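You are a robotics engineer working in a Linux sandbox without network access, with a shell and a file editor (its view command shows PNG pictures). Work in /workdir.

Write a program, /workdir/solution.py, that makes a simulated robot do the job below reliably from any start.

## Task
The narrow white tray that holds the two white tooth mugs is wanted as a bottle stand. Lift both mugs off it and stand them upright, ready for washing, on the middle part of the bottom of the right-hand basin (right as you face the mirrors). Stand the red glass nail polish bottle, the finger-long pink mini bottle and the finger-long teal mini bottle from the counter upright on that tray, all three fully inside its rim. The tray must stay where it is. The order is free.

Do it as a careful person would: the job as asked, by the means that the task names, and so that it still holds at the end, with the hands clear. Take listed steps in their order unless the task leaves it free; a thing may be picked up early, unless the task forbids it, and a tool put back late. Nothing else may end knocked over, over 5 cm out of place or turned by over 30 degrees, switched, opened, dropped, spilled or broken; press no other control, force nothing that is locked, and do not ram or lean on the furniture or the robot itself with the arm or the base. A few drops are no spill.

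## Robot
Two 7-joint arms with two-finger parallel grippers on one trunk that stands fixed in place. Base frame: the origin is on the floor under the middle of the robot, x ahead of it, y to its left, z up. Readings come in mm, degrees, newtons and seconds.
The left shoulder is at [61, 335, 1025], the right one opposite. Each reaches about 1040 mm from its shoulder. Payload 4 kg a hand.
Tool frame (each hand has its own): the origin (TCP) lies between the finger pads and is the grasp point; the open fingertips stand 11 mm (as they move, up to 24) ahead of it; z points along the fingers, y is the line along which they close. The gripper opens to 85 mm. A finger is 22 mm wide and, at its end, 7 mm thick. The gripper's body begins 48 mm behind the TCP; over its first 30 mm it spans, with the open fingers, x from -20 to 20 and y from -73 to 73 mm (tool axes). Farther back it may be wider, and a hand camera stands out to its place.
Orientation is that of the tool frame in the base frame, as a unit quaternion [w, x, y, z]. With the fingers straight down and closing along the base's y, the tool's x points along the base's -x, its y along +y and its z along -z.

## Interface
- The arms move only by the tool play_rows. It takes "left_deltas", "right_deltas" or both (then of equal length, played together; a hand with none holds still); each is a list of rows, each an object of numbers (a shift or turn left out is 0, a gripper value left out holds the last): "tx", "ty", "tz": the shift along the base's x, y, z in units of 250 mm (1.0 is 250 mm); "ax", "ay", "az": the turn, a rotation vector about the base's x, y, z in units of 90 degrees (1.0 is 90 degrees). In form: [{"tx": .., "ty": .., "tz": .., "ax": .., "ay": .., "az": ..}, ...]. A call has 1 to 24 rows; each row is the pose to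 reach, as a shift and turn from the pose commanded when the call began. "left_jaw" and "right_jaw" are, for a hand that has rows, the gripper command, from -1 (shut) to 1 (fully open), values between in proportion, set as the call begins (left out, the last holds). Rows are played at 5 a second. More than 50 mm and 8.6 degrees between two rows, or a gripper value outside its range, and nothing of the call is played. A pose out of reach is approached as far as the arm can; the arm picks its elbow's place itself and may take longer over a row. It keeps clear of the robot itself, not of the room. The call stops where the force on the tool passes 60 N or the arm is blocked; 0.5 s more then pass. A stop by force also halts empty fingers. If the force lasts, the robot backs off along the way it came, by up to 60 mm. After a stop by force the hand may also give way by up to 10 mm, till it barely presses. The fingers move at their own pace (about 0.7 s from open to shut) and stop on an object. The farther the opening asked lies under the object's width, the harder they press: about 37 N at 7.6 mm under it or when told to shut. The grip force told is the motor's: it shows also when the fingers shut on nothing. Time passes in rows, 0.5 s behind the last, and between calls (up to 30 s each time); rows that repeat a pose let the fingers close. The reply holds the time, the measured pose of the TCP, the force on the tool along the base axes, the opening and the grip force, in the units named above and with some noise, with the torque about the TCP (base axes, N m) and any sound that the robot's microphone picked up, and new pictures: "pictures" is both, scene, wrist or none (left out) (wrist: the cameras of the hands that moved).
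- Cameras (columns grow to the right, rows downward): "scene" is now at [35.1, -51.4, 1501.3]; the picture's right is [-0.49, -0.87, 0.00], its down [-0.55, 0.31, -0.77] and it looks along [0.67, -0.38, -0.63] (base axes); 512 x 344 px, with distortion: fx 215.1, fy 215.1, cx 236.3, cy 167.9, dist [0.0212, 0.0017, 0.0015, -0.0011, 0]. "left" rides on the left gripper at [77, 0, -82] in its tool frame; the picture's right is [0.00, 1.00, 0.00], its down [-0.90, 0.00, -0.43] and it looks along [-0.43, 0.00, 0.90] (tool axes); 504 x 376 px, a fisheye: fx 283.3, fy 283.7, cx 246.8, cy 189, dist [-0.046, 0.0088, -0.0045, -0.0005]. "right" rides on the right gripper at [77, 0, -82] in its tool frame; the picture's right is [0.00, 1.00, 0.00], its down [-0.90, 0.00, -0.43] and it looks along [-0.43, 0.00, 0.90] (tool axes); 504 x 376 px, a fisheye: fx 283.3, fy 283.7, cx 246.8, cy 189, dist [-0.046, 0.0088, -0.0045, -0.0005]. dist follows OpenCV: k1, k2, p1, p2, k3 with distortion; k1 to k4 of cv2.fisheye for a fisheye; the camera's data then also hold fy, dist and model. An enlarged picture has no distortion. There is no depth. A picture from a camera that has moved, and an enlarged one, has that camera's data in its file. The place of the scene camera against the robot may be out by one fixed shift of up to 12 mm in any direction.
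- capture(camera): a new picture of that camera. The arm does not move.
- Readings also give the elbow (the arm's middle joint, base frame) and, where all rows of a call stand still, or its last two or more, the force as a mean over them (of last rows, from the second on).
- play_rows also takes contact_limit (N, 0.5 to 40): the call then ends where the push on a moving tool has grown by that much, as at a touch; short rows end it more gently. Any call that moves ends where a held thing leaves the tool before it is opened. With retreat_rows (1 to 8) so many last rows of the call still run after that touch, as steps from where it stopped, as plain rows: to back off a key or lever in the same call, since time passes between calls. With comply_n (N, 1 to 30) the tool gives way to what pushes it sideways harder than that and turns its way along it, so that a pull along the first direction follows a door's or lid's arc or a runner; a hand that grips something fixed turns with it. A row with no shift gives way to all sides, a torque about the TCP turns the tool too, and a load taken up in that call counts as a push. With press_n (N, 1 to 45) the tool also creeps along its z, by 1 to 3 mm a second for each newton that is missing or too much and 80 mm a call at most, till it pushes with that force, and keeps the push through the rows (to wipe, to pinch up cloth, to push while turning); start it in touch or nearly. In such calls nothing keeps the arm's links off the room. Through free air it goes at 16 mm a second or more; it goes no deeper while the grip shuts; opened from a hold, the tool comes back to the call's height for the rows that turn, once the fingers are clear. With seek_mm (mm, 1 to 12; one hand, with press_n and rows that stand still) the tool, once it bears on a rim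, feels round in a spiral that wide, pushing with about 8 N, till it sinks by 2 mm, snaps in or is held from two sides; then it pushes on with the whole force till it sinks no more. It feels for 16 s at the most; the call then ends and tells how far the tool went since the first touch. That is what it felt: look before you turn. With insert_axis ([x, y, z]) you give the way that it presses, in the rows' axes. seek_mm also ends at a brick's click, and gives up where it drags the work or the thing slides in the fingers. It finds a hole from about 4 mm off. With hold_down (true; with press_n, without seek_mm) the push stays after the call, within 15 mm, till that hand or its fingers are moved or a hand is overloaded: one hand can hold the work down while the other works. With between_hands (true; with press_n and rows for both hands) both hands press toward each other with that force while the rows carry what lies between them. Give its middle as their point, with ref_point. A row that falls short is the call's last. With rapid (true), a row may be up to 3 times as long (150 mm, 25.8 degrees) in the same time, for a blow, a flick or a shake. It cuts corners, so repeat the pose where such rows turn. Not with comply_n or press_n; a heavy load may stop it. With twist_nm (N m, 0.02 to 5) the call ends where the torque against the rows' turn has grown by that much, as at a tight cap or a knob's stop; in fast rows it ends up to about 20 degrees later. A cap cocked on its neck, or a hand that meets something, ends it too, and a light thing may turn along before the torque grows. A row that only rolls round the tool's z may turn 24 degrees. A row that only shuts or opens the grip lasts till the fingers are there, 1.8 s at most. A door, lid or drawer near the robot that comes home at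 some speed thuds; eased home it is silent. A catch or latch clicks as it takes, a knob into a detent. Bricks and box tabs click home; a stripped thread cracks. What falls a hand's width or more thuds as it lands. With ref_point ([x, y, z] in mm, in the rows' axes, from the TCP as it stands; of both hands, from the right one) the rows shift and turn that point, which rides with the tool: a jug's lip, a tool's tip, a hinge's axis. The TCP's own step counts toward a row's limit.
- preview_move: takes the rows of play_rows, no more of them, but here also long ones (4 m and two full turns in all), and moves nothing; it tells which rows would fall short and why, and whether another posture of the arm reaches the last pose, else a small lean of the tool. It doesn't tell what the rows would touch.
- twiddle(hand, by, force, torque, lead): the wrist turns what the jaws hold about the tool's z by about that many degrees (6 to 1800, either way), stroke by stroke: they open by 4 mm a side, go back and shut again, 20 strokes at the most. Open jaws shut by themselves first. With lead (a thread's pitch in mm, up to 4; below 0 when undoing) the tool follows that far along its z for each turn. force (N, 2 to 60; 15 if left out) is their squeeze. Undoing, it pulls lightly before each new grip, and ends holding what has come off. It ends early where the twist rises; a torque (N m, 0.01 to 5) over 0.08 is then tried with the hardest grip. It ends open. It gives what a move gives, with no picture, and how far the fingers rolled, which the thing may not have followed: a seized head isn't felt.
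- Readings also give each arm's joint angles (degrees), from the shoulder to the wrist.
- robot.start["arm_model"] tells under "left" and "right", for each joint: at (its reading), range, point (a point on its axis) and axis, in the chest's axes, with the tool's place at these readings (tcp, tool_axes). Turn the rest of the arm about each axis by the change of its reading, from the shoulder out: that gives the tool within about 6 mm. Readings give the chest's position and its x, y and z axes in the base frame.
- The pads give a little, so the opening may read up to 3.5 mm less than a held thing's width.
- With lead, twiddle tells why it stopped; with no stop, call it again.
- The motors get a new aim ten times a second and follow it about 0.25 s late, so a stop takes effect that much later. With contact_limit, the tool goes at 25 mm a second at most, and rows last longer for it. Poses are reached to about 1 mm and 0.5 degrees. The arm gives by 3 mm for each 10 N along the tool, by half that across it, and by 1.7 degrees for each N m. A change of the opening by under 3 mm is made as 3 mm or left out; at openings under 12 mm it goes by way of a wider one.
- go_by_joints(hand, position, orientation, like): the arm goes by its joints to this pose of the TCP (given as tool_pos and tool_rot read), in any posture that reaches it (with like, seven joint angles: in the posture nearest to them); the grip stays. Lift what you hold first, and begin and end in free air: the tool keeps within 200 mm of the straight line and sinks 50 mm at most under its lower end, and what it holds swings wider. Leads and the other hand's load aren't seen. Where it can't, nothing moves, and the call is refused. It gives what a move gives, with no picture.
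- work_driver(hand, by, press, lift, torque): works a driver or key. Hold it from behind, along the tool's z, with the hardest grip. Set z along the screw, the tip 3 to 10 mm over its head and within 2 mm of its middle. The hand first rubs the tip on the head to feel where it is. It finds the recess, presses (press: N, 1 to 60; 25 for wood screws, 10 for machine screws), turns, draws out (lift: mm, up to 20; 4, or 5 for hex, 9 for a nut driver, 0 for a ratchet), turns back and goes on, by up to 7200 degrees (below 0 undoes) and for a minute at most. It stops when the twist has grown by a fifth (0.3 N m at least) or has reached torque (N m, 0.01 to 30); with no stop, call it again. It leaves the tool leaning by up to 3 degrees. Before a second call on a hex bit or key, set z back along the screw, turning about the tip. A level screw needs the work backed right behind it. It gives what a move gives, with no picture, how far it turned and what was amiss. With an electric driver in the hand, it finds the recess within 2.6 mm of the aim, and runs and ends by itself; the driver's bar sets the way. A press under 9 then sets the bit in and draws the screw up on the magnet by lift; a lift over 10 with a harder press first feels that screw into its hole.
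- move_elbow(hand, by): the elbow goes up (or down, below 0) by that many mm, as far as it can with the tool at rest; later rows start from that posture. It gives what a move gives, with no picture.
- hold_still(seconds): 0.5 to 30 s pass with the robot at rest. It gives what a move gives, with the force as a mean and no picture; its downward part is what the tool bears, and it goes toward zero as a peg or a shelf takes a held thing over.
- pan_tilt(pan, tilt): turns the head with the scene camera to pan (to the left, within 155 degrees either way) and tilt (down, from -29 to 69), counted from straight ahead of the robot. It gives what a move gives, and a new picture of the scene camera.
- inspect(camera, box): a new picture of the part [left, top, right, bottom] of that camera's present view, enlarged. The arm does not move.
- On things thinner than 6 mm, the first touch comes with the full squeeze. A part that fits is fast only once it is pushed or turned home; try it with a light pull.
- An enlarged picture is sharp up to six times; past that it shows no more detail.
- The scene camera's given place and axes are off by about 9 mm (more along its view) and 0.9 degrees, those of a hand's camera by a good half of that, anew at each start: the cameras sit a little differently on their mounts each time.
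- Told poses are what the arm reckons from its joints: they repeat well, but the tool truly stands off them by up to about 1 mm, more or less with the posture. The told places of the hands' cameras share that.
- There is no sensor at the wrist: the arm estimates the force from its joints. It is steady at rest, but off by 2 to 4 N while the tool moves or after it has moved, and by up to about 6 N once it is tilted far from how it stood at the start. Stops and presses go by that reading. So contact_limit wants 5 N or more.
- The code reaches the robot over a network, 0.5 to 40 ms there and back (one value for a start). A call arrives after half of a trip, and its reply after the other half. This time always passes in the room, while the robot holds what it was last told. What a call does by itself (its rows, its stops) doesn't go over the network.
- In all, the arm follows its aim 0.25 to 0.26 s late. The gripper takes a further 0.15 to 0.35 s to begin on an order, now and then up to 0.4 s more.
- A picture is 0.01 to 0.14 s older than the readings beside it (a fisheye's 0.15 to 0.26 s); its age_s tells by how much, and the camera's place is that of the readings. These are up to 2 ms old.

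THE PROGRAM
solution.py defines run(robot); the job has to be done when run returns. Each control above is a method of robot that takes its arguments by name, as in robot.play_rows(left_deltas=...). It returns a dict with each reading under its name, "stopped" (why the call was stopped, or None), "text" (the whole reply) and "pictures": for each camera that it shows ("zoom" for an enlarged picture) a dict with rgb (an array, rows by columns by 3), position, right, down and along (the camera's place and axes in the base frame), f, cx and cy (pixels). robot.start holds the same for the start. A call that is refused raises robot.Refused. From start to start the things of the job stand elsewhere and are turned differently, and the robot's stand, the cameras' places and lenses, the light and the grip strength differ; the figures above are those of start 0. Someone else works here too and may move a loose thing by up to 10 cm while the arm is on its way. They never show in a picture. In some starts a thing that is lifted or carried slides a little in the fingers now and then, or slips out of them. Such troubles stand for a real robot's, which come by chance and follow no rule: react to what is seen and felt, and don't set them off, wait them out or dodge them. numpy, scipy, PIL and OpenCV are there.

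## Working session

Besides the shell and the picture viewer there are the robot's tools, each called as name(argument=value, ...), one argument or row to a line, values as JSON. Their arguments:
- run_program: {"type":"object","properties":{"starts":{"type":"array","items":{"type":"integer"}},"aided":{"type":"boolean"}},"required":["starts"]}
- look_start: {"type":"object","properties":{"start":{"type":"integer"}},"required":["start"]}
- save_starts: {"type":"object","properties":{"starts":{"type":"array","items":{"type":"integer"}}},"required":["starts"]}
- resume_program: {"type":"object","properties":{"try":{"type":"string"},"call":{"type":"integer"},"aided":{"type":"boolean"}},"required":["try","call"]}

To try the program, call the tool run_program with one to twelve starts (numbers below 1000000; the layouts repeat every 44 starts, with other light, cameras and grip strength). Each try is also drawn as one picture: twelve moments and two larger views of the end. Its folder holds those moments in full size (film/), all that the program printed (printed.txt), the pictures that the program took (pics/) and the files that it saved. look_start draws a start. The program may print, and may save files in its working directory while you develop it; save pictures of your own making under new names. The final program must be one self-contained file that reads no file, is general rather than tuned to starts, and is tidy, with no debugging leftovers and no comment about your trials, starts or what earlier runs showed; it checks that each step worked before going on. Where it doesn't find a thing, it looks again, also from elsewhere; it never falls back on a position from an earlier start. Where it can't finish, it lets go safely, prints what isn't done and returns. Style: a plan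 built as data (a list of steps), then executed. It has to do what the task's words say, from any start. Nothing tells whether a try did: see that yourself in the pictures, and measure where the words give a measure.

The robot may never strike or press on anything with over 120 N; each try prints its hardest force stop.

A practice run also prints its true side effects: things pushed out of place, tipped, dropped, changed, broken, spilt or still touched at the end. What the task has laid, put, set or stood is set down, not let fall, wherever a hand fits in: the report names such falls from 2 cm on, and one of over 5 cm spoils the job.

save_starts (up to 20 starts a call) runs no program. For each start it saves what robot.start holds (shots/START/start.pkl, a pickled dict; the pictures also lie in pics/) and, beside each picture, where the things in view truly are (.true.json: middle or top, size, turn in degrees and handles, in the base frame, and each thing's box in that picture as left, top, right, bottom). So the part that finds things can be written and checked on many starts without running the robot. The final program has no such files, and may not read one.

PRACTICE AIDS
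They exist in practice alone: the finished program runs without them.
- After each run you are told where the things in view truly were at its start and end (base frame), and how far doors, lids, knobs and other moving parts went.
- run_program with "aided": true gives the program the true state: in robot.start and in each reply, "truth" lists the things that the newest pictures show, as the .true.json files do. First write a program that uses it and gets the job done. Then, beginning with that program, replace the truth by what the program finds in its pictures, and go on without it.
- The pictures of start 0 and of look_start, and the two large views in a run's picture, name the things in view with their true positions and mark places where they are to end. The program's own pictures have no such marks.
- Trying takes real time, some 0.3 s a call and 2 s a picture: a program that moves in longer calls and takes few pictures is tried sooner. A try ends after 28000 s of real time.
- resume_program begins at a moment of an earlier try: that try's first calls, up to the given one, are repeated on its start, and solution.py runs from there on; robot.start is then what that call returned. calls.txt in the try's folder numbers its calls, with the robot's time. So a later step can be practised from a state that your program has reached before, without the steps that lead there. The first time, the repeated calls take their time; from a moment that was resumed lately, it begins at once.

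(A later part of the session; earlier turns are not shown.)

```bash
cd /workdir && ls && wc -l src/*.py && cat build.sh dbg.py && cat src/a_head.py src/b_model.py
```

```text
ba.py
build.sh
c14.npy
c2.npy
cam.py
dbg.py
dev.py
e1.py
e2.py
e3.py
e4.py
fing.py
heldtest.py
kin0.py
kin_check.py
lay.py
lay2.py
lib0.py
meas.py
mont.py
pics
raw.py
replay.py
runs
shots
showf.py
solution.py
src
start0
swings.py
t1.py
t2.py
t3.py
t4.py
t5.py
t6.py
t7.py
t8.py
tab.py
truth.py
v
   97 src/a_head.py
   66 src/b_model.py
  198 src/c_view.py
  211 src/d_find.py
  200 src/e_space.py
  167 src/f_joints.py
  167 src/g_visit.py
  124 src/h_plan.py
  144 src/i_hand.py
  122 src/j_watch.py
  299 src/k_job.py
 1795 total
#!/bin/bash
cd /workdir
if [ "$1" = final ]; then cat src/[a-y]_*.py > solution.py; else cat src/[a-y]_*.py dbg.py > solution.py; fi
python -c "import ast;ast.parse(open('/workdir/solution.py').read())"


# ======================================================================== development harness
import pickle, time, traceback
np.set_printoptions(precision=1, suppress=True, linewidth=170)
_LOG, _T0, _REC, _DRAW = [], time.time(), [], []
_print = print
def log(*a):
    _LOG.append(f"[{len(_REC)}] " + " ".join(f"{x:.2f}" if isinstance(x, float) else str(x) for x in a))
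    if globals().get("_ECHO"): _print(_LOG[-1])
def print(*a):
    log("PRINT", *a); _print(f"[{len(_REC)}]", *a)

class _Recorder:
    def __init__(s, robot): s.r, s.start, s.Refused = robot, robot.start, robot.Refused
    def __getattr__(s, name):
        def f(**k):
            try: reply = getattr(s.r, name)(**k)
            except s.r.Refused as e:
                _REC.append((name, k, str(e))); log("REFUSED", name, str(e)); raise
            _REC.append((name, k, reply))
            if reply.get("stopped"): log("STOPPED", name, reply["stopped"])
            return reply
        return f

def _wrap(owner, name, after):
    inner = owner[name] if isinstance(owner, dict) else getattr(owner, name)
    def outer(*a, **k):
        t = time.time(); r = inner(*a, **k); after(r, time.time() - t, *a, **k); return r
    if isinstance(owner, dict): owner[name] = outer
    else: setattr(owner, name, outer)

def _desc(v):
    z, x = v.tool.turn[:, 2], v.tool.turn[:, 0]
    return f"{v.side} sur{v.grip.surcharge:.0f} t{polar(-z):.0f}{'u' if x[2] <= 0 else 'o'} h{azimuth(z) if polar(-z) > 1 else azimuth(-x):.0f} c{v.cost:.1f} at{v.tool.place} empty{v.empty_way.ravel().round()} loaded{v.loaded_way.ravel().round()}"
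def _mark(view, find, tag):
    if globals().get("_ECHO"): _DRAW.append((len(_REC), tag, view.picture, view.pose, view.free.copy(), find))
def _name(shape): return next(n for n, s in SHAPES.items() if s is shape)
_G = globals()
def _f(tag):
    def after(r, dt, view, *a, **k):
        if r.score > 0.6 or tag in ("near", "held"):
            log(tag, _name(r.shape), r.pose.place, f"lean{polar(r.pose.turn[:, 2]):.1f} e{r.edges:.2f} c{r.colours:.2f} s{r.score:.2f}",
                f"was {a[1].place} lean{polar(a[1].turn[:, 2]):.1f}" if tag == "held" else "")
            _mark(view, r, tag)
    return after
for _n, _t in (("find_standing", "stand"), ("find_lying", "lie"), ("find_held", "held")): _wrap(_G, _n, _f(_t))
_wrap(_G, "find_tray", lambda r, dt, view, *a: (log("tray", r[0].place, float(azimuth(r[0].turn[:, 0])), r[1]), _mark(view, r[0], "tray")))
_wrap(_G, "find_vanity", lambda r, dt, *a: log("vanity", r[0].place, float(azimuth(r[0].turn[:, 0])), r[1]))
_wrap(_G, "refit_basin", lambda r, dt, view: (log("refit", r[0].place, float(azimuth(r[0].turn[:, 0])), r[1]), _mark(view, r[0], "basin")))
_wrap(_G, "camera_error", lambda r, dt, *a: log("camera", r[0].place, r[1]))
_wrap(_G, "make_plan", lambda r, dt, *a: log("PLAN", f"{dt:.0f}s", [(s.name[:6], *s.spot.place[:2].round().tolist()) for s in r if s.action == "leave"]))
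_wrap(Router, "route", lambda r, dt, s, *a: log("route", s.linkage.side, f"{dt:.1f}s", r and [x.pose.place.round() for x in r]))
_wrap(Hand, "swing", lambda r, dt, s, stop: np.abs(stop.angles - s.angles).max() > 12 and log("posture off", stop.angles.round(), s.angles.round()))
_wrap(Hand, "set_opening", lambda r, dt, s, w: log("opening", float(w), "->", s.width, "F", s.reading("ft_force"), s.pose.place))
_wrap(Hand, "glide", lambda r, dt, s, *p, **k: (r or s.pose.gap(p[-1])[0] > 2 or k.get("stride")) and log("glide off", s.pose.place - p[-1].place, "F", s.reading("ft_force"), s.angles.round()))
_wrap(Job, "find_basin", lambda r, dt, s: (log("room", s.rig.room.place, float(azimuth(s.rig.room.turn[:, 0]))), _G.__setitem__("_JOB", s)))
_wrap(Job, "survey", lambda r, dt, s: log("SURVEY", f"{dt:.0f}s", {n[:6]: p.place.round().tolist() + [round(polar(p.turn[:, 2]))] for n, p in s.scene.things.items()}))
_approach = Job.approach
def _approach2(s, name, visit):
    log("TAKE", name, _desc(visit)); return _approach(s, name, visit)
Job.approach = _approach2
_site_best = Site.best
def _best2(s, side, index):
    v = _site_best(s, side, index)
    if len(s.grips) == 1 and np.isfinite(v.cost): log("LEAVE", _name(s.shape), _desc(v))
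    return v
Site.best = _best2
_run = run
def run(robot):
    try: _run(_Recorder(robot))
    except Exception: 
        if globals().get("_ECHO"): raise
        print(traceback.format_exc())
    if globals().get("_ECHO"): return
    _print(f"calls {len(_REC)} real {time.time() - _T0:.0f}s")
    open("log.txt", "w").write("\n".join(_LOG) + "\n")
    pickle.dump((robot.start, _REC), open("rec.pkl", "wb"))
"""Move two tooth mugs from their tray into the basin and stand three small bottles on the tray.

Lengths are in mm and angles in degrees. Once the right-hand basin has been found, all work is done
in its frame: the origin lies on the floor under the middle of its bottom, u points to the wall,
v to the left and z up.
"""
import copy
import functools
import heapq
import itertools
from dataclasses import dataclass, field, replace

import cv2
import numpy as np
from scipy.ndimage import map_coordinates
from scipy.spatial import cKDTree
from scipy.spatial.distance import cdist
from scipy.spatial.transform import Rotation

UP = np.array([0.0, 0.0, 1.0])


# ---------------------------------------------------------------- geometry

def unit(vectors):
    vectors = np.asarray(vectors, float)
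    return vectors / np.maximum(np.linalg.norm(vectors, axis=-1, keepdims=True), 1e-9)


def about_z(degrees):
    a = np.radians(np.asarray(degrees, float))
    c, s, o = np.cos(a), np.sin(a), np.zeros_like(a)
    return np.stack([c, -s, o, s, c, o, o, o, o + 1], -1).reshape(a.shape + (3, 3))


def about_y(degrees):
    a = np.radians(np.asarray(degrees, float))
    c, s, o = np.cos(a), np.sin(a), np.zeros_like(a)
    return np.stack([c, o, s, o, o + 1, o, -s, o, c], -1).reshape(a.shape + (3, 3))


def from_vector(degrees):
    return Rotation.from_rotvec(degrees, degrees=True).as_matrix()


def to_vector(matrix):
    return Rotation.from_matrix(matrix).as_rotvec(degrees=True)


def wrap(degrees, period=360.0):
    return (degrees + period / 2) % period - period / 2


def ramp(values, zero, one):
    return np.clip((values - zero) / (one - zero), 0, 1).astype(np.float32)


def grid(*axes):
    return np.stack(np.meshgrid(*axes, indexing="ij"), -1).reshape(-1, len(axes)).astype(float)


@dataclass
class Pose:
    """A place and an orientation; the columns of turn are the frame's axes."""
    place: np.ndarray
    turn: np.ndarray

    def __matmul__(self, other):
        return Pose(self.place + self.turn @ other.place, self.turn @ other.turn)

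    def inverse(self):
        return Pose(-self.turn.T @ self.place, self.turn.T)

    def apply(self, points):
        return np.asarray(points, float) @ self.turn.T + self.place

    def shifted(self, by):
        return Pose(self.place + by, self.turn)

    def toward(self, other, part):
        swing = to_vector(other.turn @ self.turn.T)
        return Pose(self.place + (other.place - self.place) * part, from_vector(swing * part) @ self.turn)

    def gap(self, other):
        """Distance and angle to another pose."""
        return np.linalg.norm(other.place - self.place), np.linalg.norm(to_vector(other.turn @ self.turn.T))


def flat_pose(u, v, yaw=0.0, z=0.0):
    return Pose(np.array([u, v, z], float), about_z(yaw))


def tool_turn(heading, tilt, roll=0.0):
    """Fingers leaning by tilt from straight down toward heading; with no roll the camera is underneath."""
    return about_z(heading) @ about_y(-tilt) @ np.diag([-1.0, 1.0, -1.0]) @ about_z(roll)


# ---------------------------------------------------------------- the furniture, in the basin's frame

COUNTER_Z, BOTTOM_Z, LEDGE_Z, TRAY_FLOOR_Z, TRAY_RIM_Z = 813.0, 827.0, 925.0, 929.0, 937.0
COUNTER_FRONT_U, WALL_U = -97.0, 288.0
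BASIN_FRONT_U, BASIN_BACK_U, BASIN_HALF_V, LEDGE_FRONT_U = -112.0, 278.0, 290.0, 135.0
OTHER_BASIN_V = 690.0
PLUG = np.array([38.0, 0.0, 845.0])
TAP = np.array([195.0, -5.0, LEDGE_Z])
MIRROR_U, MIRROR_RADIUS, MIRROR_ROUND_Z, MIRROR_VS = 175.0, 216.0, 1416.0, (-65.0, 525.0)
TRAY_HALF_LENGTH, TRAY_HALF_WIDTH, TRAY_CORNER, TRAY_WALL = 75.0, 39.0, 30.0, 3.0


# ---------------------------------------------------------------- the things

@dataclass(frozen=True)
class Shape:
    """A thing that is round about its axis; heights count from its foot."""
    height: float
    solids: tuple          # (low, high, radius): cylinders that enclose it
    flanks: tuple          # (low, high, radius there, radius there): straight sides
    rings: tuple           # (height, radius, the way it faces, weight): circular edges
    sections: tuple        # (height, radius): discs within it that hide what lies beyond
    bands: tuple           # (colour, low, high, radius, weight), the telling colour first
    colour_weight: float
    grip_height: float
    grip_width: float
    play: float            # how much wider than that the fingers stand when they come or go
    bore: float = -np.inf  # the radius of its hollow

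    @property
    def radius(self):
        return self.solids[0][2]

    @property
    def lying_height(self):
        return min(self.radius, 28.3) if self.flanks[0][0] < 20 else 14.0


def mini_bottle(colour, label):
    return Shape(92.0, ((0, 74, 15.3), (74, 92, 12.0)), ((3, 63, 15.0, 15.0), (78, 91, 12.0, 11.7)),
                 ((1, 14.6, "down", 1), (17, 15.2, "out", 1), (56, 15.2, "out", 1), (76, 12.0, "out", 0.6),
                  (91.7, 11.3, "up", 1.5)),
                 ((1, 14.5), (64, 14.5), (91, 11.3)),
                 ((colour, 3, 14, 15, 2), (colour, 58, 65, 15, 2), (label, 22, 52, 15, 1), ("pale", 79, 89, 12, 1)),
                 1.0, 55.0, 30.0, 15.0)


MUG = Shape(75.0, ((0, 75, 30.0),), ((12, 73, 26.9, 29.7),),
            ((74.3, 29.7, "up", 1), (74.6, 27.2, "up", 1), (1, 25.8, "down", 0.4), (5, 24.2, "inside", 0.7)),
            ((1, 25.5), (74.5, 29.5)),
            (("pale", 25, 65, 28, 1),), 0.3, 52.0, 58.0, 18.0, 27.0)
POLISH = Shape(70.0, ((0, 36, 18.0), (36, 70, 7.5)), ((41, 68, 7.3, 6.1),),
               ((69.3, 5.6, "up", 1), (36.5, 7.4, "out", 1)),
               ((69, 5.6),),
               (("red", 5, 26, 14, 2), ("dark", 42, 66, 6.5, 1.5)), 1.0, 53.0, 14.0, 18.0)
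SHAPES = {
    "first mug": MUG,
    "second mug": MUG,
    "nail polish": POLISH,
    "pink mini bottle": mini_bottle("pink", "pale"),
    "teal mini bottle": mini_bottle("teal", "dark"),
}
MUGS = [name for name, shape in SHAPES.items() if shape is MUG]
BOTTLES = [name for name in SHAPES if name not in MUGS]
```

```bash
cd /workdir && cat src/c_view.py src/d_find.py
```

```text
# ---------------------------------------------------------------- pictures

class View:
    """A picture with its camera's pose (axes: right, down, along) in some frame."""

    def __init__(self, picture, pose):
        self.picture, self.pose = picture, pose
        self.rgb = np.asarray(picture["rgb"], np.float32)
        self.focal = np.array([picture["f"], picture.get("fy", picture["f"])], np.float32)
        self.centre = np.array([picture["cx"], picture["cy"]], np.float32)
        self.size = np.array(self.rgb.shape[1::-1])
        self.free = np.full(self.rgb.shape[:2], 1e4, np.float32)      # how far each pixel sees before something known
        self.colours, self._edges = {}, {}

    @staticmethod
    def told_pose(picture):
        left, _, right = np.linalg.svd(np.array([picture[k] for k in ("right", "down", "along")], float).T)
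        return Pose(np.array(picture["position"], float), left @ right)

    def lens(self, local):
        """Pixels of points given in the camera's own axes."""
        x, y, z = local[..., 0], local[..., 1], local[..., 2]
        k = [float(c) for c in self.picture.get("dist", ())]
        if self.picture.get("model") == "fisheye":
            radius = np.hypot(x, y) + 1e-6
            angle = np.minimum(np.arctan2(radius, z), 1.3)
            square = angle * angle
            scale = angle * (1 + square * (k[0] + square * (k[1] + square * (k[2] + square * k[3])))) / radius
            a, b = x * scale, y * scale
        else:
            z = np.maximum(z, 1e-2)
            a, b = np.clip(x / z, -4, 4), np.clip(y / z, -4, 4)
            if k:
                square = np.minimum(a * a + b * b, 3.0)
                scale = 1 + square * (k[0] + square * (k[1] + square * k[4]))
                a, b = (a * scale + 2 * k[2] * a * b + k[3] * (square + 2 * a * a),
                        b * scale + k[2] * (square + 2 * b * b) + 2 * k[3] * a * b)
        return np.stack([a, b], -1) * self.focal + self.centre

    def local(self, points):
        return (np.asarray(points, np.float32) - self.pose.place.astype(np.float32)) @ self.pose.turn.astype(np.float32)

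    def project(self, points):
        return self.lens(self.local(points))

    def pixels_per_mm(self, point):
        return self.focal[0] / np.linalg.norm(point - self.pose.place)

    @staticmethod
    def sample(image, pixels, order=cv2.INTER_LINEAR):
        flat = pixels.reshape(-1, 2).astype(np.float32)
        count = len(flat)
        flat = np.concatenate([flat, np.zeros((-count % 1024, 2), np.float32)]).reshape(-1, 1024, 2)
        values = cv2.remap(image, flat, None, order)
        return values.reshape((-1,) + image.shape[2:])[:count].reshape(pixels.shape[:-1] + image.shape[2:])

    def hide(self, points, depth=None):
        """Note that the hull of these points covers what lies behind it."""
        local = self.local(points)
        local = local[local[:, 2] > 10]
        if len(local):
            cover = np.full_like(self.free, 1e4)
            hull = cv2.convexHull(np.round(self.lens(local)).astype(np.int32))
            cv2.fillConvexPoly(cover, hull, float(local[:, 2].mean() if depth is None else depth))
            self.free = np.minimum(self.free, cv2.erode(cover, np.ones((3, 3))))

    def sees(self, pixels, local):
        return ramp(self.sample(self.free, pixels, order=cv2.INTER_NEAREST) - local[..., 2], -2, 2)

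    def edges(self, blur):
        """Thin edges as double-angle direction vectors, spread over blur pixels; a clear edge has length 1."""
        if not self._edges:
            smooth = cv2.GaussianBlur(np.sqrt(self.rgb + 4), (0, 0), 1.0)
            gx, gy = (cv2.Sobel(smooth, cv2.CV_32F, *order, scale=1 / 8) for order in ((1, 0), (0, 1)))
            xx, yy, xy = (gx * gx).mean(2), (gy * gy).mean(2), (gx * gy).mean(2)
            direction = np.dstack([xx - yy, 2 * xy])
            strength = np.sqrt(np.linalg.norm(direction, axis=2))
            angle = np.arctan2(direction[..., 1], direction[..., 0]) / 2
            step = np.dstack([np.cos(angle), np.sin(angle)])
            here = grid(np.arange(self.size[1]), np.arange(self.size[0]))[:, ::-1].reshape(step.shape)
            ridge = (strength >= self.sample(strength, here + step)) & (strength > self.sample(strength, here - step))
            noise = 3 * np.percentile(strength, 30) + 0.004
            weight = ridge * strength ** 2 / (strength ** 2 + noise ** 2)
            self._edges[0] = (unit(direction) * weight[..., None]).astype(np.float32)
        blur = round(max(float(blur), 0.8), 1)
        if blur not in self._edges:
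            self._edges[blur] = cv2.GaussianBlur(self._edges[0], (0, 0), blur) * (2.3 * blur)
        return self._edges[blur]

    def match(self, points, tangents, shown, blur, local=False, foreshorten=False):
        """How well each outline (one per row of points) lies on the picture's edges, from 0 to about 1."""
        if not local:
            points, tangents = self.local(points), np.float32(tangents) @ np.float32(self.pose.turn)
        pixels = self.lens(points)
        along = self.lens(points + tangents) - pixels
        dx, dy = along[..., 0], along[..., 1]
        square = dx * dx + dy * dy + 1e-9
        found = self.sample(self.edges(blur), pixels)
        agree = (found[..., 0] * (dy * dy - dx * dx) - found[..., 1] * 2 * dx * dy) / square
        if foreshorten:
            shown = shown * np.minimum(1.3 * np.sqrt(square) * points[..., 2] / self.focal[0], 1)
        shown = np.broadcast_to(shown, agree.shape)
        seen = shown * self.sees(pixels, points)
        return (np.clip(agree, -0.3, 1.25) * seen).sum(-1) / (0.75 * seen.sum(-1) + 0.2 * shown.sum(-1) + 0.03 * agree.shape[-1])


def in_chunks(score, guesses, *args):
    return np.concatenate([score(guesses[i:i + 1500], *args) for i in range(0, len(guesses), 1500)])


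def peaks(guesses, scores, apart, count):
    """The best guesses that lie at least apart (a value per column) from each other."""
    scores, best = scores.copy(), []
    while len(best) < count and np.isfinite(scores.max()):
        best.append(guesses[scores.argmax()])
        scores[(np.abs(guesses - best[-1]) < apart).all(1)] = -np.inf
    return best


def polish_guess(score, guess, spread, blurs, samples=160):
    """Climb to the nearest peak of score(guesses, blur) while the edges get sharper."""
    random = np.random.default_rng(0)
    guess, cover = np.array(guess, float), np.diag(np.square(np.asarray(spread, float)))
    for blur in np.repeat(blurs, 3):
        tries = random.multivariate_normal(guess, cover, samples, method="eigh")
        tries[0] = guess
        elite = tries[np.argsort(-score(tries, blur))[:samples // 10]]
        cover = 0.2 * cover + (elite - guess).T @ (elite - guess) / len(elite)
        guess = elite.mean(0)
    return guess, float(score(guess[None], blurs[-1])[0])


# ---------------------------------------------------------------- outlines

def line(start, end, count):
    points = np.linspace(start, end, count)
    return points, np.tile(unit(points[-1] - points[0]), (count, 1))


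def rounded_box(half_u, half_v, radius, z, step):
    """Points and tangents round a level rectangle with round corners."""
    pieces = []
    for quarter in range(4):
        a, b = (half_u, half_v) if quarter % 2 == 0 else (half_v, half_u)
        angles = np.radians(np.arange(0.5, count := max(2, round(1.57 * radius / step))) * 90 / count)
        ring = np.stack([np.cos(angles), np.sin(angles), 0 * angles], 1)
        arc = (ring * radius + [a - radius, b - radius, z], np.cross(UP, ring))
        side = line([a, radius - b, z], [a, b - radius, z], max(2, round(2 * (b - radius) / step)))
        pieces += [(p @ about_z(90 * quarter).T, t @ about_z(90 * quarter).T) for p, t in (side, arc)]
    return joined(pieces)


def joined(pieces):
    return tuple(np.concatenate(part) for part in zip(*pieces))


def laid_out(points, guesses, shift=True):
    """Model points under each guess of (u, v, yaw)."""
    turned = points @ np.swapaxes(about_z(guesses[:, 2]), 1, 2)
    return turned + guesses[:, None, :3] * [1, 1, 0] if shift else turned


def finger_outline(width):
    """The edges of both open pads that the hand's own camera sees against the background."""
    pieces = []
    for side in (-1, 1):
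        inner, outer = side * width / 2, side * (width / 2 + 6.6)
        pieces += [line([-11, inner, -24], [-11, inner, 6], 16),
                   line([-7, inner, 11.4], [7, inner, 11.4], 12),
                   line([10.25, inner + side, 9.7], [10.25, outer - side, 9.7], 10),
                   line([11, outer, 0], [11, outer, 7], 6)]
    return joined(pieces)


def camera_error(view, width):
    """How a hand camera truly sits, against its told pose, from where its fingers show (view: tool frame)."""
    points, tangents = finger_outline(width)
    points, tangents = view.local(points), tangents @ view.pose.turn
    behind = points + np.cross(tangents, unit(points)) * 1.5
    ahead = 2 * points - behind
    usual = np.array([4.0, 4.0, 8.0, 1.0])
    grey = cv2.GaussianBlur(view.rgb.mean(2), (0, 0), 1.0)

    def score(errors, blur):
        turns = about_z(errors[:, 3])
        moved = [(p - errors[:, None, :3]) @ turns for p in (points, behind, ahead)]
        one, other = (view.sample(grey, view.lens(p)) for p in moved[1:])
        contrast = np.minimum(np.abs(one - other) / (one + other + 1), 0.4).mean(1)
        return (view.match(moved[0], tangents @ turns, 1.0, blur, local=True) + contrast
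                - 0.002 * np.square(errors / usual).sum(1))

    steps = np.arange(-12, 12.1, 1.0)
    guesses = grid(steps, steps, np.arange(-21, 21.1, 1.5), [0])
    guess = guesses[in_chunks(score, guesses, 2.0).argmax()]
    error, quality = polish_guess(score, guess, [1, 1, 1.5, 0.6], (2.0, 1.4, 1.0, 1.0), 300)
    return Pose(error[:3], about_z(error[3])), quality


# ---------------------------------------------------------------- finding the basin

def circle(centre, radius, count, first=(1, 0, 0), second=(0, 1, 0), span=(0, 360)):
    angles = np.radians(np.linspace(*span, count, endpoint=False) + (span[1] - span[0]) / count / 2)[:, None]
    return (centre + radius * (np.cos(angles) * first + np.sin(angles) * second),
            np.cos(angles) * second - np.sin(angles) * first)


def basin_outline(step, v=0.0):
    points, tangents = rounded_box((BASIN_BACK_U - BASIN_FRONT_U) / 2, BASIN_HALF_V, 40.0, LEDGE_Z - 3, step)
    points = points + [(BASIN_BACK_U + BASIN_FRONT_U) / 2, v, 0]
    return joined([(points, tangents), circle(PLUG + [0, v, 0], 31.0, round(400 / step))])


def vanity_outline(step):
    pieces = [basin_outline(step), basin_outline(2 * step, OTHER_BASIN_V)]
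    for v, coarse in zip(MIRROR_VS, (1, 2)):
        pieces.append(circle(np.array([MIRROR_U, v, MIRROR_ROUND_Z]), MIRROR_RADIUS - 3,
                             round(1000 / step / coarse), (0, 1, 0), (0, 0, 1), (170, 370)))
    pieces.append(line([COUNTER_FRONT_U, -800, COUNTER_Z - 50], [COUNTER_FRONT_U, 800, COUNTER_Z - 50], round(800 / step)))
    return joined(pieces)


def find_vanity(view):
    """The right-hand basin's frame in a wide picture (view: base frame), and how well it fits."""
    grey = cv2.GaussianBlur(view.rgb.mean(2), (0, 0), 1.5)
    dark = ramp(grey / np.median(grey), 0.7, 0.5)
    towel = np.c_[np.full(9, 200.0), grid([225, 260, 295], [1100, 1170, 1240])]

    def scorer(step):
        points, tangents = vanity_outline(step)

        def score(guesses, blur):
            placed, along = laid_out(points, guesses), laid_out(tangents, guesses, shift=False)
            cue = 0.12 * view.sample(dark, view.project(laid_out(towel, guesses))).mean(1)
            if guesses.shape[1] == 3:
                return view.match(placed, along, 1.0, blur) + cue
            placed = placed + guesses[:, None, 3:4] * UP
            turns = view.pose.turn @ from_vector(np.c_[guesses[:, 4:], np.zeros(len(guesses))])
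            return (view.match((placed - view.pose.place) @ turns, along @ turns, 1.0, blur, local=True) + cue
                    - 0.003 * np.square(guesses[:, 3:] / [12, 0.6, 0.6]).sum(1))
        return score

    guesses = grid(np.arange(0, 1000, 18), np.arange(-900, 901, 18), np.arange(-44, 45, 4))
    distance = np.hypot(guesses[:, 0], guesses[:, 1])
    guesses = guesses[(distance > 480) & (distance < 950)]
    guesses[:, 2] += np.degrees(np.arctan2(guesses[:, 1], guesses[:, 0]))
    fine = scorer(20)
    fits = [polish_guess(fine, np.r_[guess, 0, 0, 0], [10, 10, 2, 8, 0.4, 0.4], (3.0, 2.0, 1.4, 1.0))
            for guess in peaks(guesses, in_chunks(scorer(50), guesses, 3.5), [50, 50, 10], 8)]
    guess, quality = max(fits, key=lambda fit: fit[1])
    return flat_pose(*guess[:3]), quality


def refit_basin(view):
    """A correction of the basin's frame from a close picture (view: the frame believed so far)."""
    points, tangents = basin_outline(10)

    def score(guesses, blur):
        return view.match(laid_out(points, guesses), laid_out(tangents, guesses, shift=False), 1.0, blur)

    steps = np.arange(-65, 66, 5)
    guesses = grid(steps, steps, np.arange(-6, 6.1, 1.2))
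    guess, quality = polish_guess(score, guesses[in_chunks(score, guesses, 3.0).argmax()], [3, 3, 0.7], (3.0, 2.0, 1.5))
    return flat_pose(*guess), quality


# ---------------------------------------------------------------- finding the things

def colour_maps(view):
    """For each colour name, how much each pixel looks like it, with the white furniture as the reference."""
    if not view.colours:
        rgb = cv2.GaussianBlur(view.rgb, (0, 0), 1.0)
        some = rgb[::3, ::3].reshape(-1, 3)
        light = some.mean(1)
        white = np.median(some[(light >= np.percentile(light, 65)) & (light <= np.percentile(light, 95))], 0)
        logs = np.log((rgb + 8) / (white + 8))
        red, blue, level = logs[..., 0] - logs[..., 1], logs[..., 2] - logs[..., 1], logs.mean(2)
        grey = ramp(np.hypot(red, blue), 0.24, 0.14)
        view.colours = {
            "teal": ramp(red, -0.14, -0.28) * ramp(np.abs(blue - 0.04) + 0.25 * red, 0.1, 0.02),
            "pink": ramp(red, 0.1, 0.2) * ramp(blue - 0.1 * red, -0.01, 0.03) * ramp(level + 0.5 * red, -0.8, -0.55)
                    * ramp(red, 0.95, 0.75),
            "red": ramp(red, 0.22, 0.38) * ramp(level, -0.35, -0.55) * ramp(blue - 0.15 * red, 0.08, 0.02),
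            "dark": ramp(level, -0.6, -0.9),
            "pale": ramp(level, -0.85, -0.55) * grey,
        }
    return view.colours


class Facing:
    """A round thing at many guesses, each with axes toward the eye, to the side and along the thing."""

    def __init__(self, view, shape, feet, axes):
        self.view, self.shape, self.feet = view, shape, np.float32(feet)[:, None]
        to_eye = view.pose.place - feet
        self.eye_height = np.float32((to_eye * axes).sum(1, keepdims=True))
        front = to_eye - axes * self.eye_height + 1e-4
        self.distance = np.float32(np.linalg.norm(front, axis=1, keepdims=True))
        self.axes = np.float32(np.stack([unit(front), np.cross(axes, unit(front)), axes], 1))

    def stack(self, *parts):
        return np.stack(np.broadcast_arrays(*parts, self.distance)[:3], -1).astype(np.float32)

    def off_axis(self, points, height):
        """How far from the axis the eye's ray to each point passes this height; endless if it ends before."""
        part = (self.eye_height - height) / (self.eye_height - points[..., 2] + 1e-4)
        off = np.hypot(self.distance + part * (points[..., 0] - self.distance), part * points[..., 1])
        return np.where((part > 0) & (part < 1) & (np.abs(points[..., 2] - height) > 3), off, np.inf)

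    def uncovered(self, points):
        return np.all([self.off_axis(points, height) > radius for height, radius in self.shape.sections], 0)

    def outline(self):
        """Points and tangents of its edges, and how much each of them counts."""
        points, tangents, shown = [], [], []
        for low, high, low_radius, high_radius in self.shape.flanks:
            count = round((high - low) / 3.5)
            heights, radii = np.linspace(low, high, count), np.linspace(low_radius, high_radius, count)
            flare = (high_radius - low_radius) / (high - low)
            front = np.clip((low_radius + flare * (self.eye_height - low)) / self.distance, -0.95, 0.95)
            for side in (np.sqrt(1 - front ** 2), -np.sqrt(1 - front ** 2)):
                points.append(self.stack(radii * front, radii * side, heights))
                tangents.append(self.stack(flare * front, flare * side, np.ones(count)))
                shown.append(self.uncovered(points[-1]))
        for height, radius, facing, weight in self.shape.rings:
            angles = np.linspace(-np.pi, np.pi, max(12, round(1.3 * radius)), endpoint=False)
            points.append(self.stack(radius * np.cos(angles), radius * np.sin(angles), height))
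            tangents.append(self.stack(-np.sin(angles), np.cos(angles), 0))
            if facing == "inside":
                shown.append(weight * (self.off_axis(points[-1], self.shape.height) < self.shape.bore - 1))
            else:
                whole = {"up": self.eye_height > height, "down": self.eye_height < height, "out": False}[facing]
                near_half = np.cos(angles) > radius / self.distance + 0.1
                shown.append(weight * ((near_half | whole) & self.uncovered(points[-1])))
        return self.feet + np.concatenate(points, 1) @ self.axes, np.concatenate(tangents, 1) @ self.axes, np.concatenate(shown, 1)

    def edge_match(self, blur):
        return self.view.match(*self.outline(), blur, foreshorten=True)

    def colour_match(self):
        """How well its colour bands show, with none of the main colour beside them."""
        view, maps = self.view, colour_maps(self.view)
        total = weights = 1e-6
        for colour, low, high, radius, weight in self.shape.bands:
            heights, across = grid(np.linspace(low, high, 3), [-0.6, 0, 0.6]).T
            points = self.stack(radius * np.sqrt(1 - across ** 2), radius * across, heights)
            local = view.local(self.feet + points @ self.axes)
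            pixels = view.lens(local)
            seen = view.sees(pixels, local) * self.uncovered(points) * (self.distance > radius)
            value = (view.sample(maps[colour], pixels) * seen).mean(1)
            if colour == self.shape.bands[0][0] and colour != "pale":
                beside = self.stack(0, (radius + 8) * np.sign(across + 0.1), heights)
                value -= 0.8 * (view.sample(maps[colour], view.project(self.feet + beside @ self.axes)) * seen).mean(1)
            total, weights = total + weight * value, weights + weight * (0.7 * seen.mean(1) + 0.3)
        return total / weights


def fit_thing(view, shape, placing, guesses, spread, tries=3, doubt=lambda some: 0.0):
    """The best pose of a thing, its edge match and its colour match; placing maps guesses to feet and axes."""
    def score(some, blur):
        facing = Facing(view, shape, *placing(some))
        return facing.edge_match(blur) + shape.colour_weight * facing.colour_match() - doubt(some)

    spread = np.asarray(spread, float)
    colours = in_chunks(lambda some: Facing(view, shape, *placing(some)).colour_match(), guesses)
    guesses = guesses[colours >= min(0.3, np.sort(colours)[-min(200, len(colours))])]
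    scale = view.pixels_per_mm(placing(guesses)[0].mean(0))
    wide = float(np.clip(0.7 * spread[0] * scale, 1.5, 5.0))
    starts = peaks(guesses, in_chunks(score, guesses, wide), 4 * spread, tries)
    fits = [polish_guess(score, start, spread, (wide, (wide + 1.2) / 2, 1.2), 100) for start in starts]
    feet, axes = placing(max(fits, key=lambda fit: fit[1])[0][None])
    facing = Facing(view, shape, feet, axes)
    return axis_pose(feet[0], axes[0]), float(facing.edge_match(1.2)[0]), float(facing.colour_match()[0])


def axis_pose(foot, axis):
    """The frame of a round thing: z along its axis and, unless it stands upright, y level."""
    level = np.cross(UP, axis)
    level = unit(level) if np.linalg.norm(level) > 0.02 else unit(np.cross(axis, [1.0, 0, 0]))
    return Pose(np.array(foot, float), np.stack([np.cross(level, axis), level, axis], 1))


def hide_thing(view, shape, pose, depth=None):
    for low, high, radius in shape.solids:
        view.hide(pose.apply(np.concatenate([circle(UP * height, radius + 1, 24)[0] for height in (low, high)])), depth)


def tray_outline():
    length, width, corner = TRAY_HALF_LENGTH, TRAY_HALF_WIDTH, TRAY_CORNER
    rings = [rounded_box(length - inset, width - inset, corner - inset, z, 6.0)
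             for inset, z in ((0.3, TRAY_RIM_Z - 0.5), (TRAY_WALL, TRAY_RIM_Z - 0.3), (2.5, LEDGE_Z))]
    return (*joined(rings), np.concatenate([np.full(len(ring[0]), i == 2) for i, ring in enumerate(rings)]))


def fit_tray(view, guesses):
    """The tray's pose (x along its length) among guesses of (u, v, yaw), and how well it fits."""
    points, tangents, underside = tray_outline()

    def score(some, blur):
        placed, along = laid_out(points, some), laid_out(tangents, some, shift=False)
        facing = (np.cross(along, UP) * (view.pose.place - placed)).sum(2) > 0
        return view.match(placed, along, facing | ~underside, blur)

    wide = float(np.clip(2.2 * view.pixels_per_mm(np.r_[guesses[:, :2].mean(0), TRAY_RIM_Z]), 1.5, 5.0))
    fits = [polish_guess(score, start, [3, 3, 4], (wide, (wide + 1.2) / 2, 1.2), 120)
            for start in peaks(guesses, in_chunks(score, guesses, wide), [10, 10, 15], 5)]
    guess, quality = max(fits, key=lambda fit: fit[1])
    return flat_pose(*guess, z=TRAY_FLOOR_Z), quality
```

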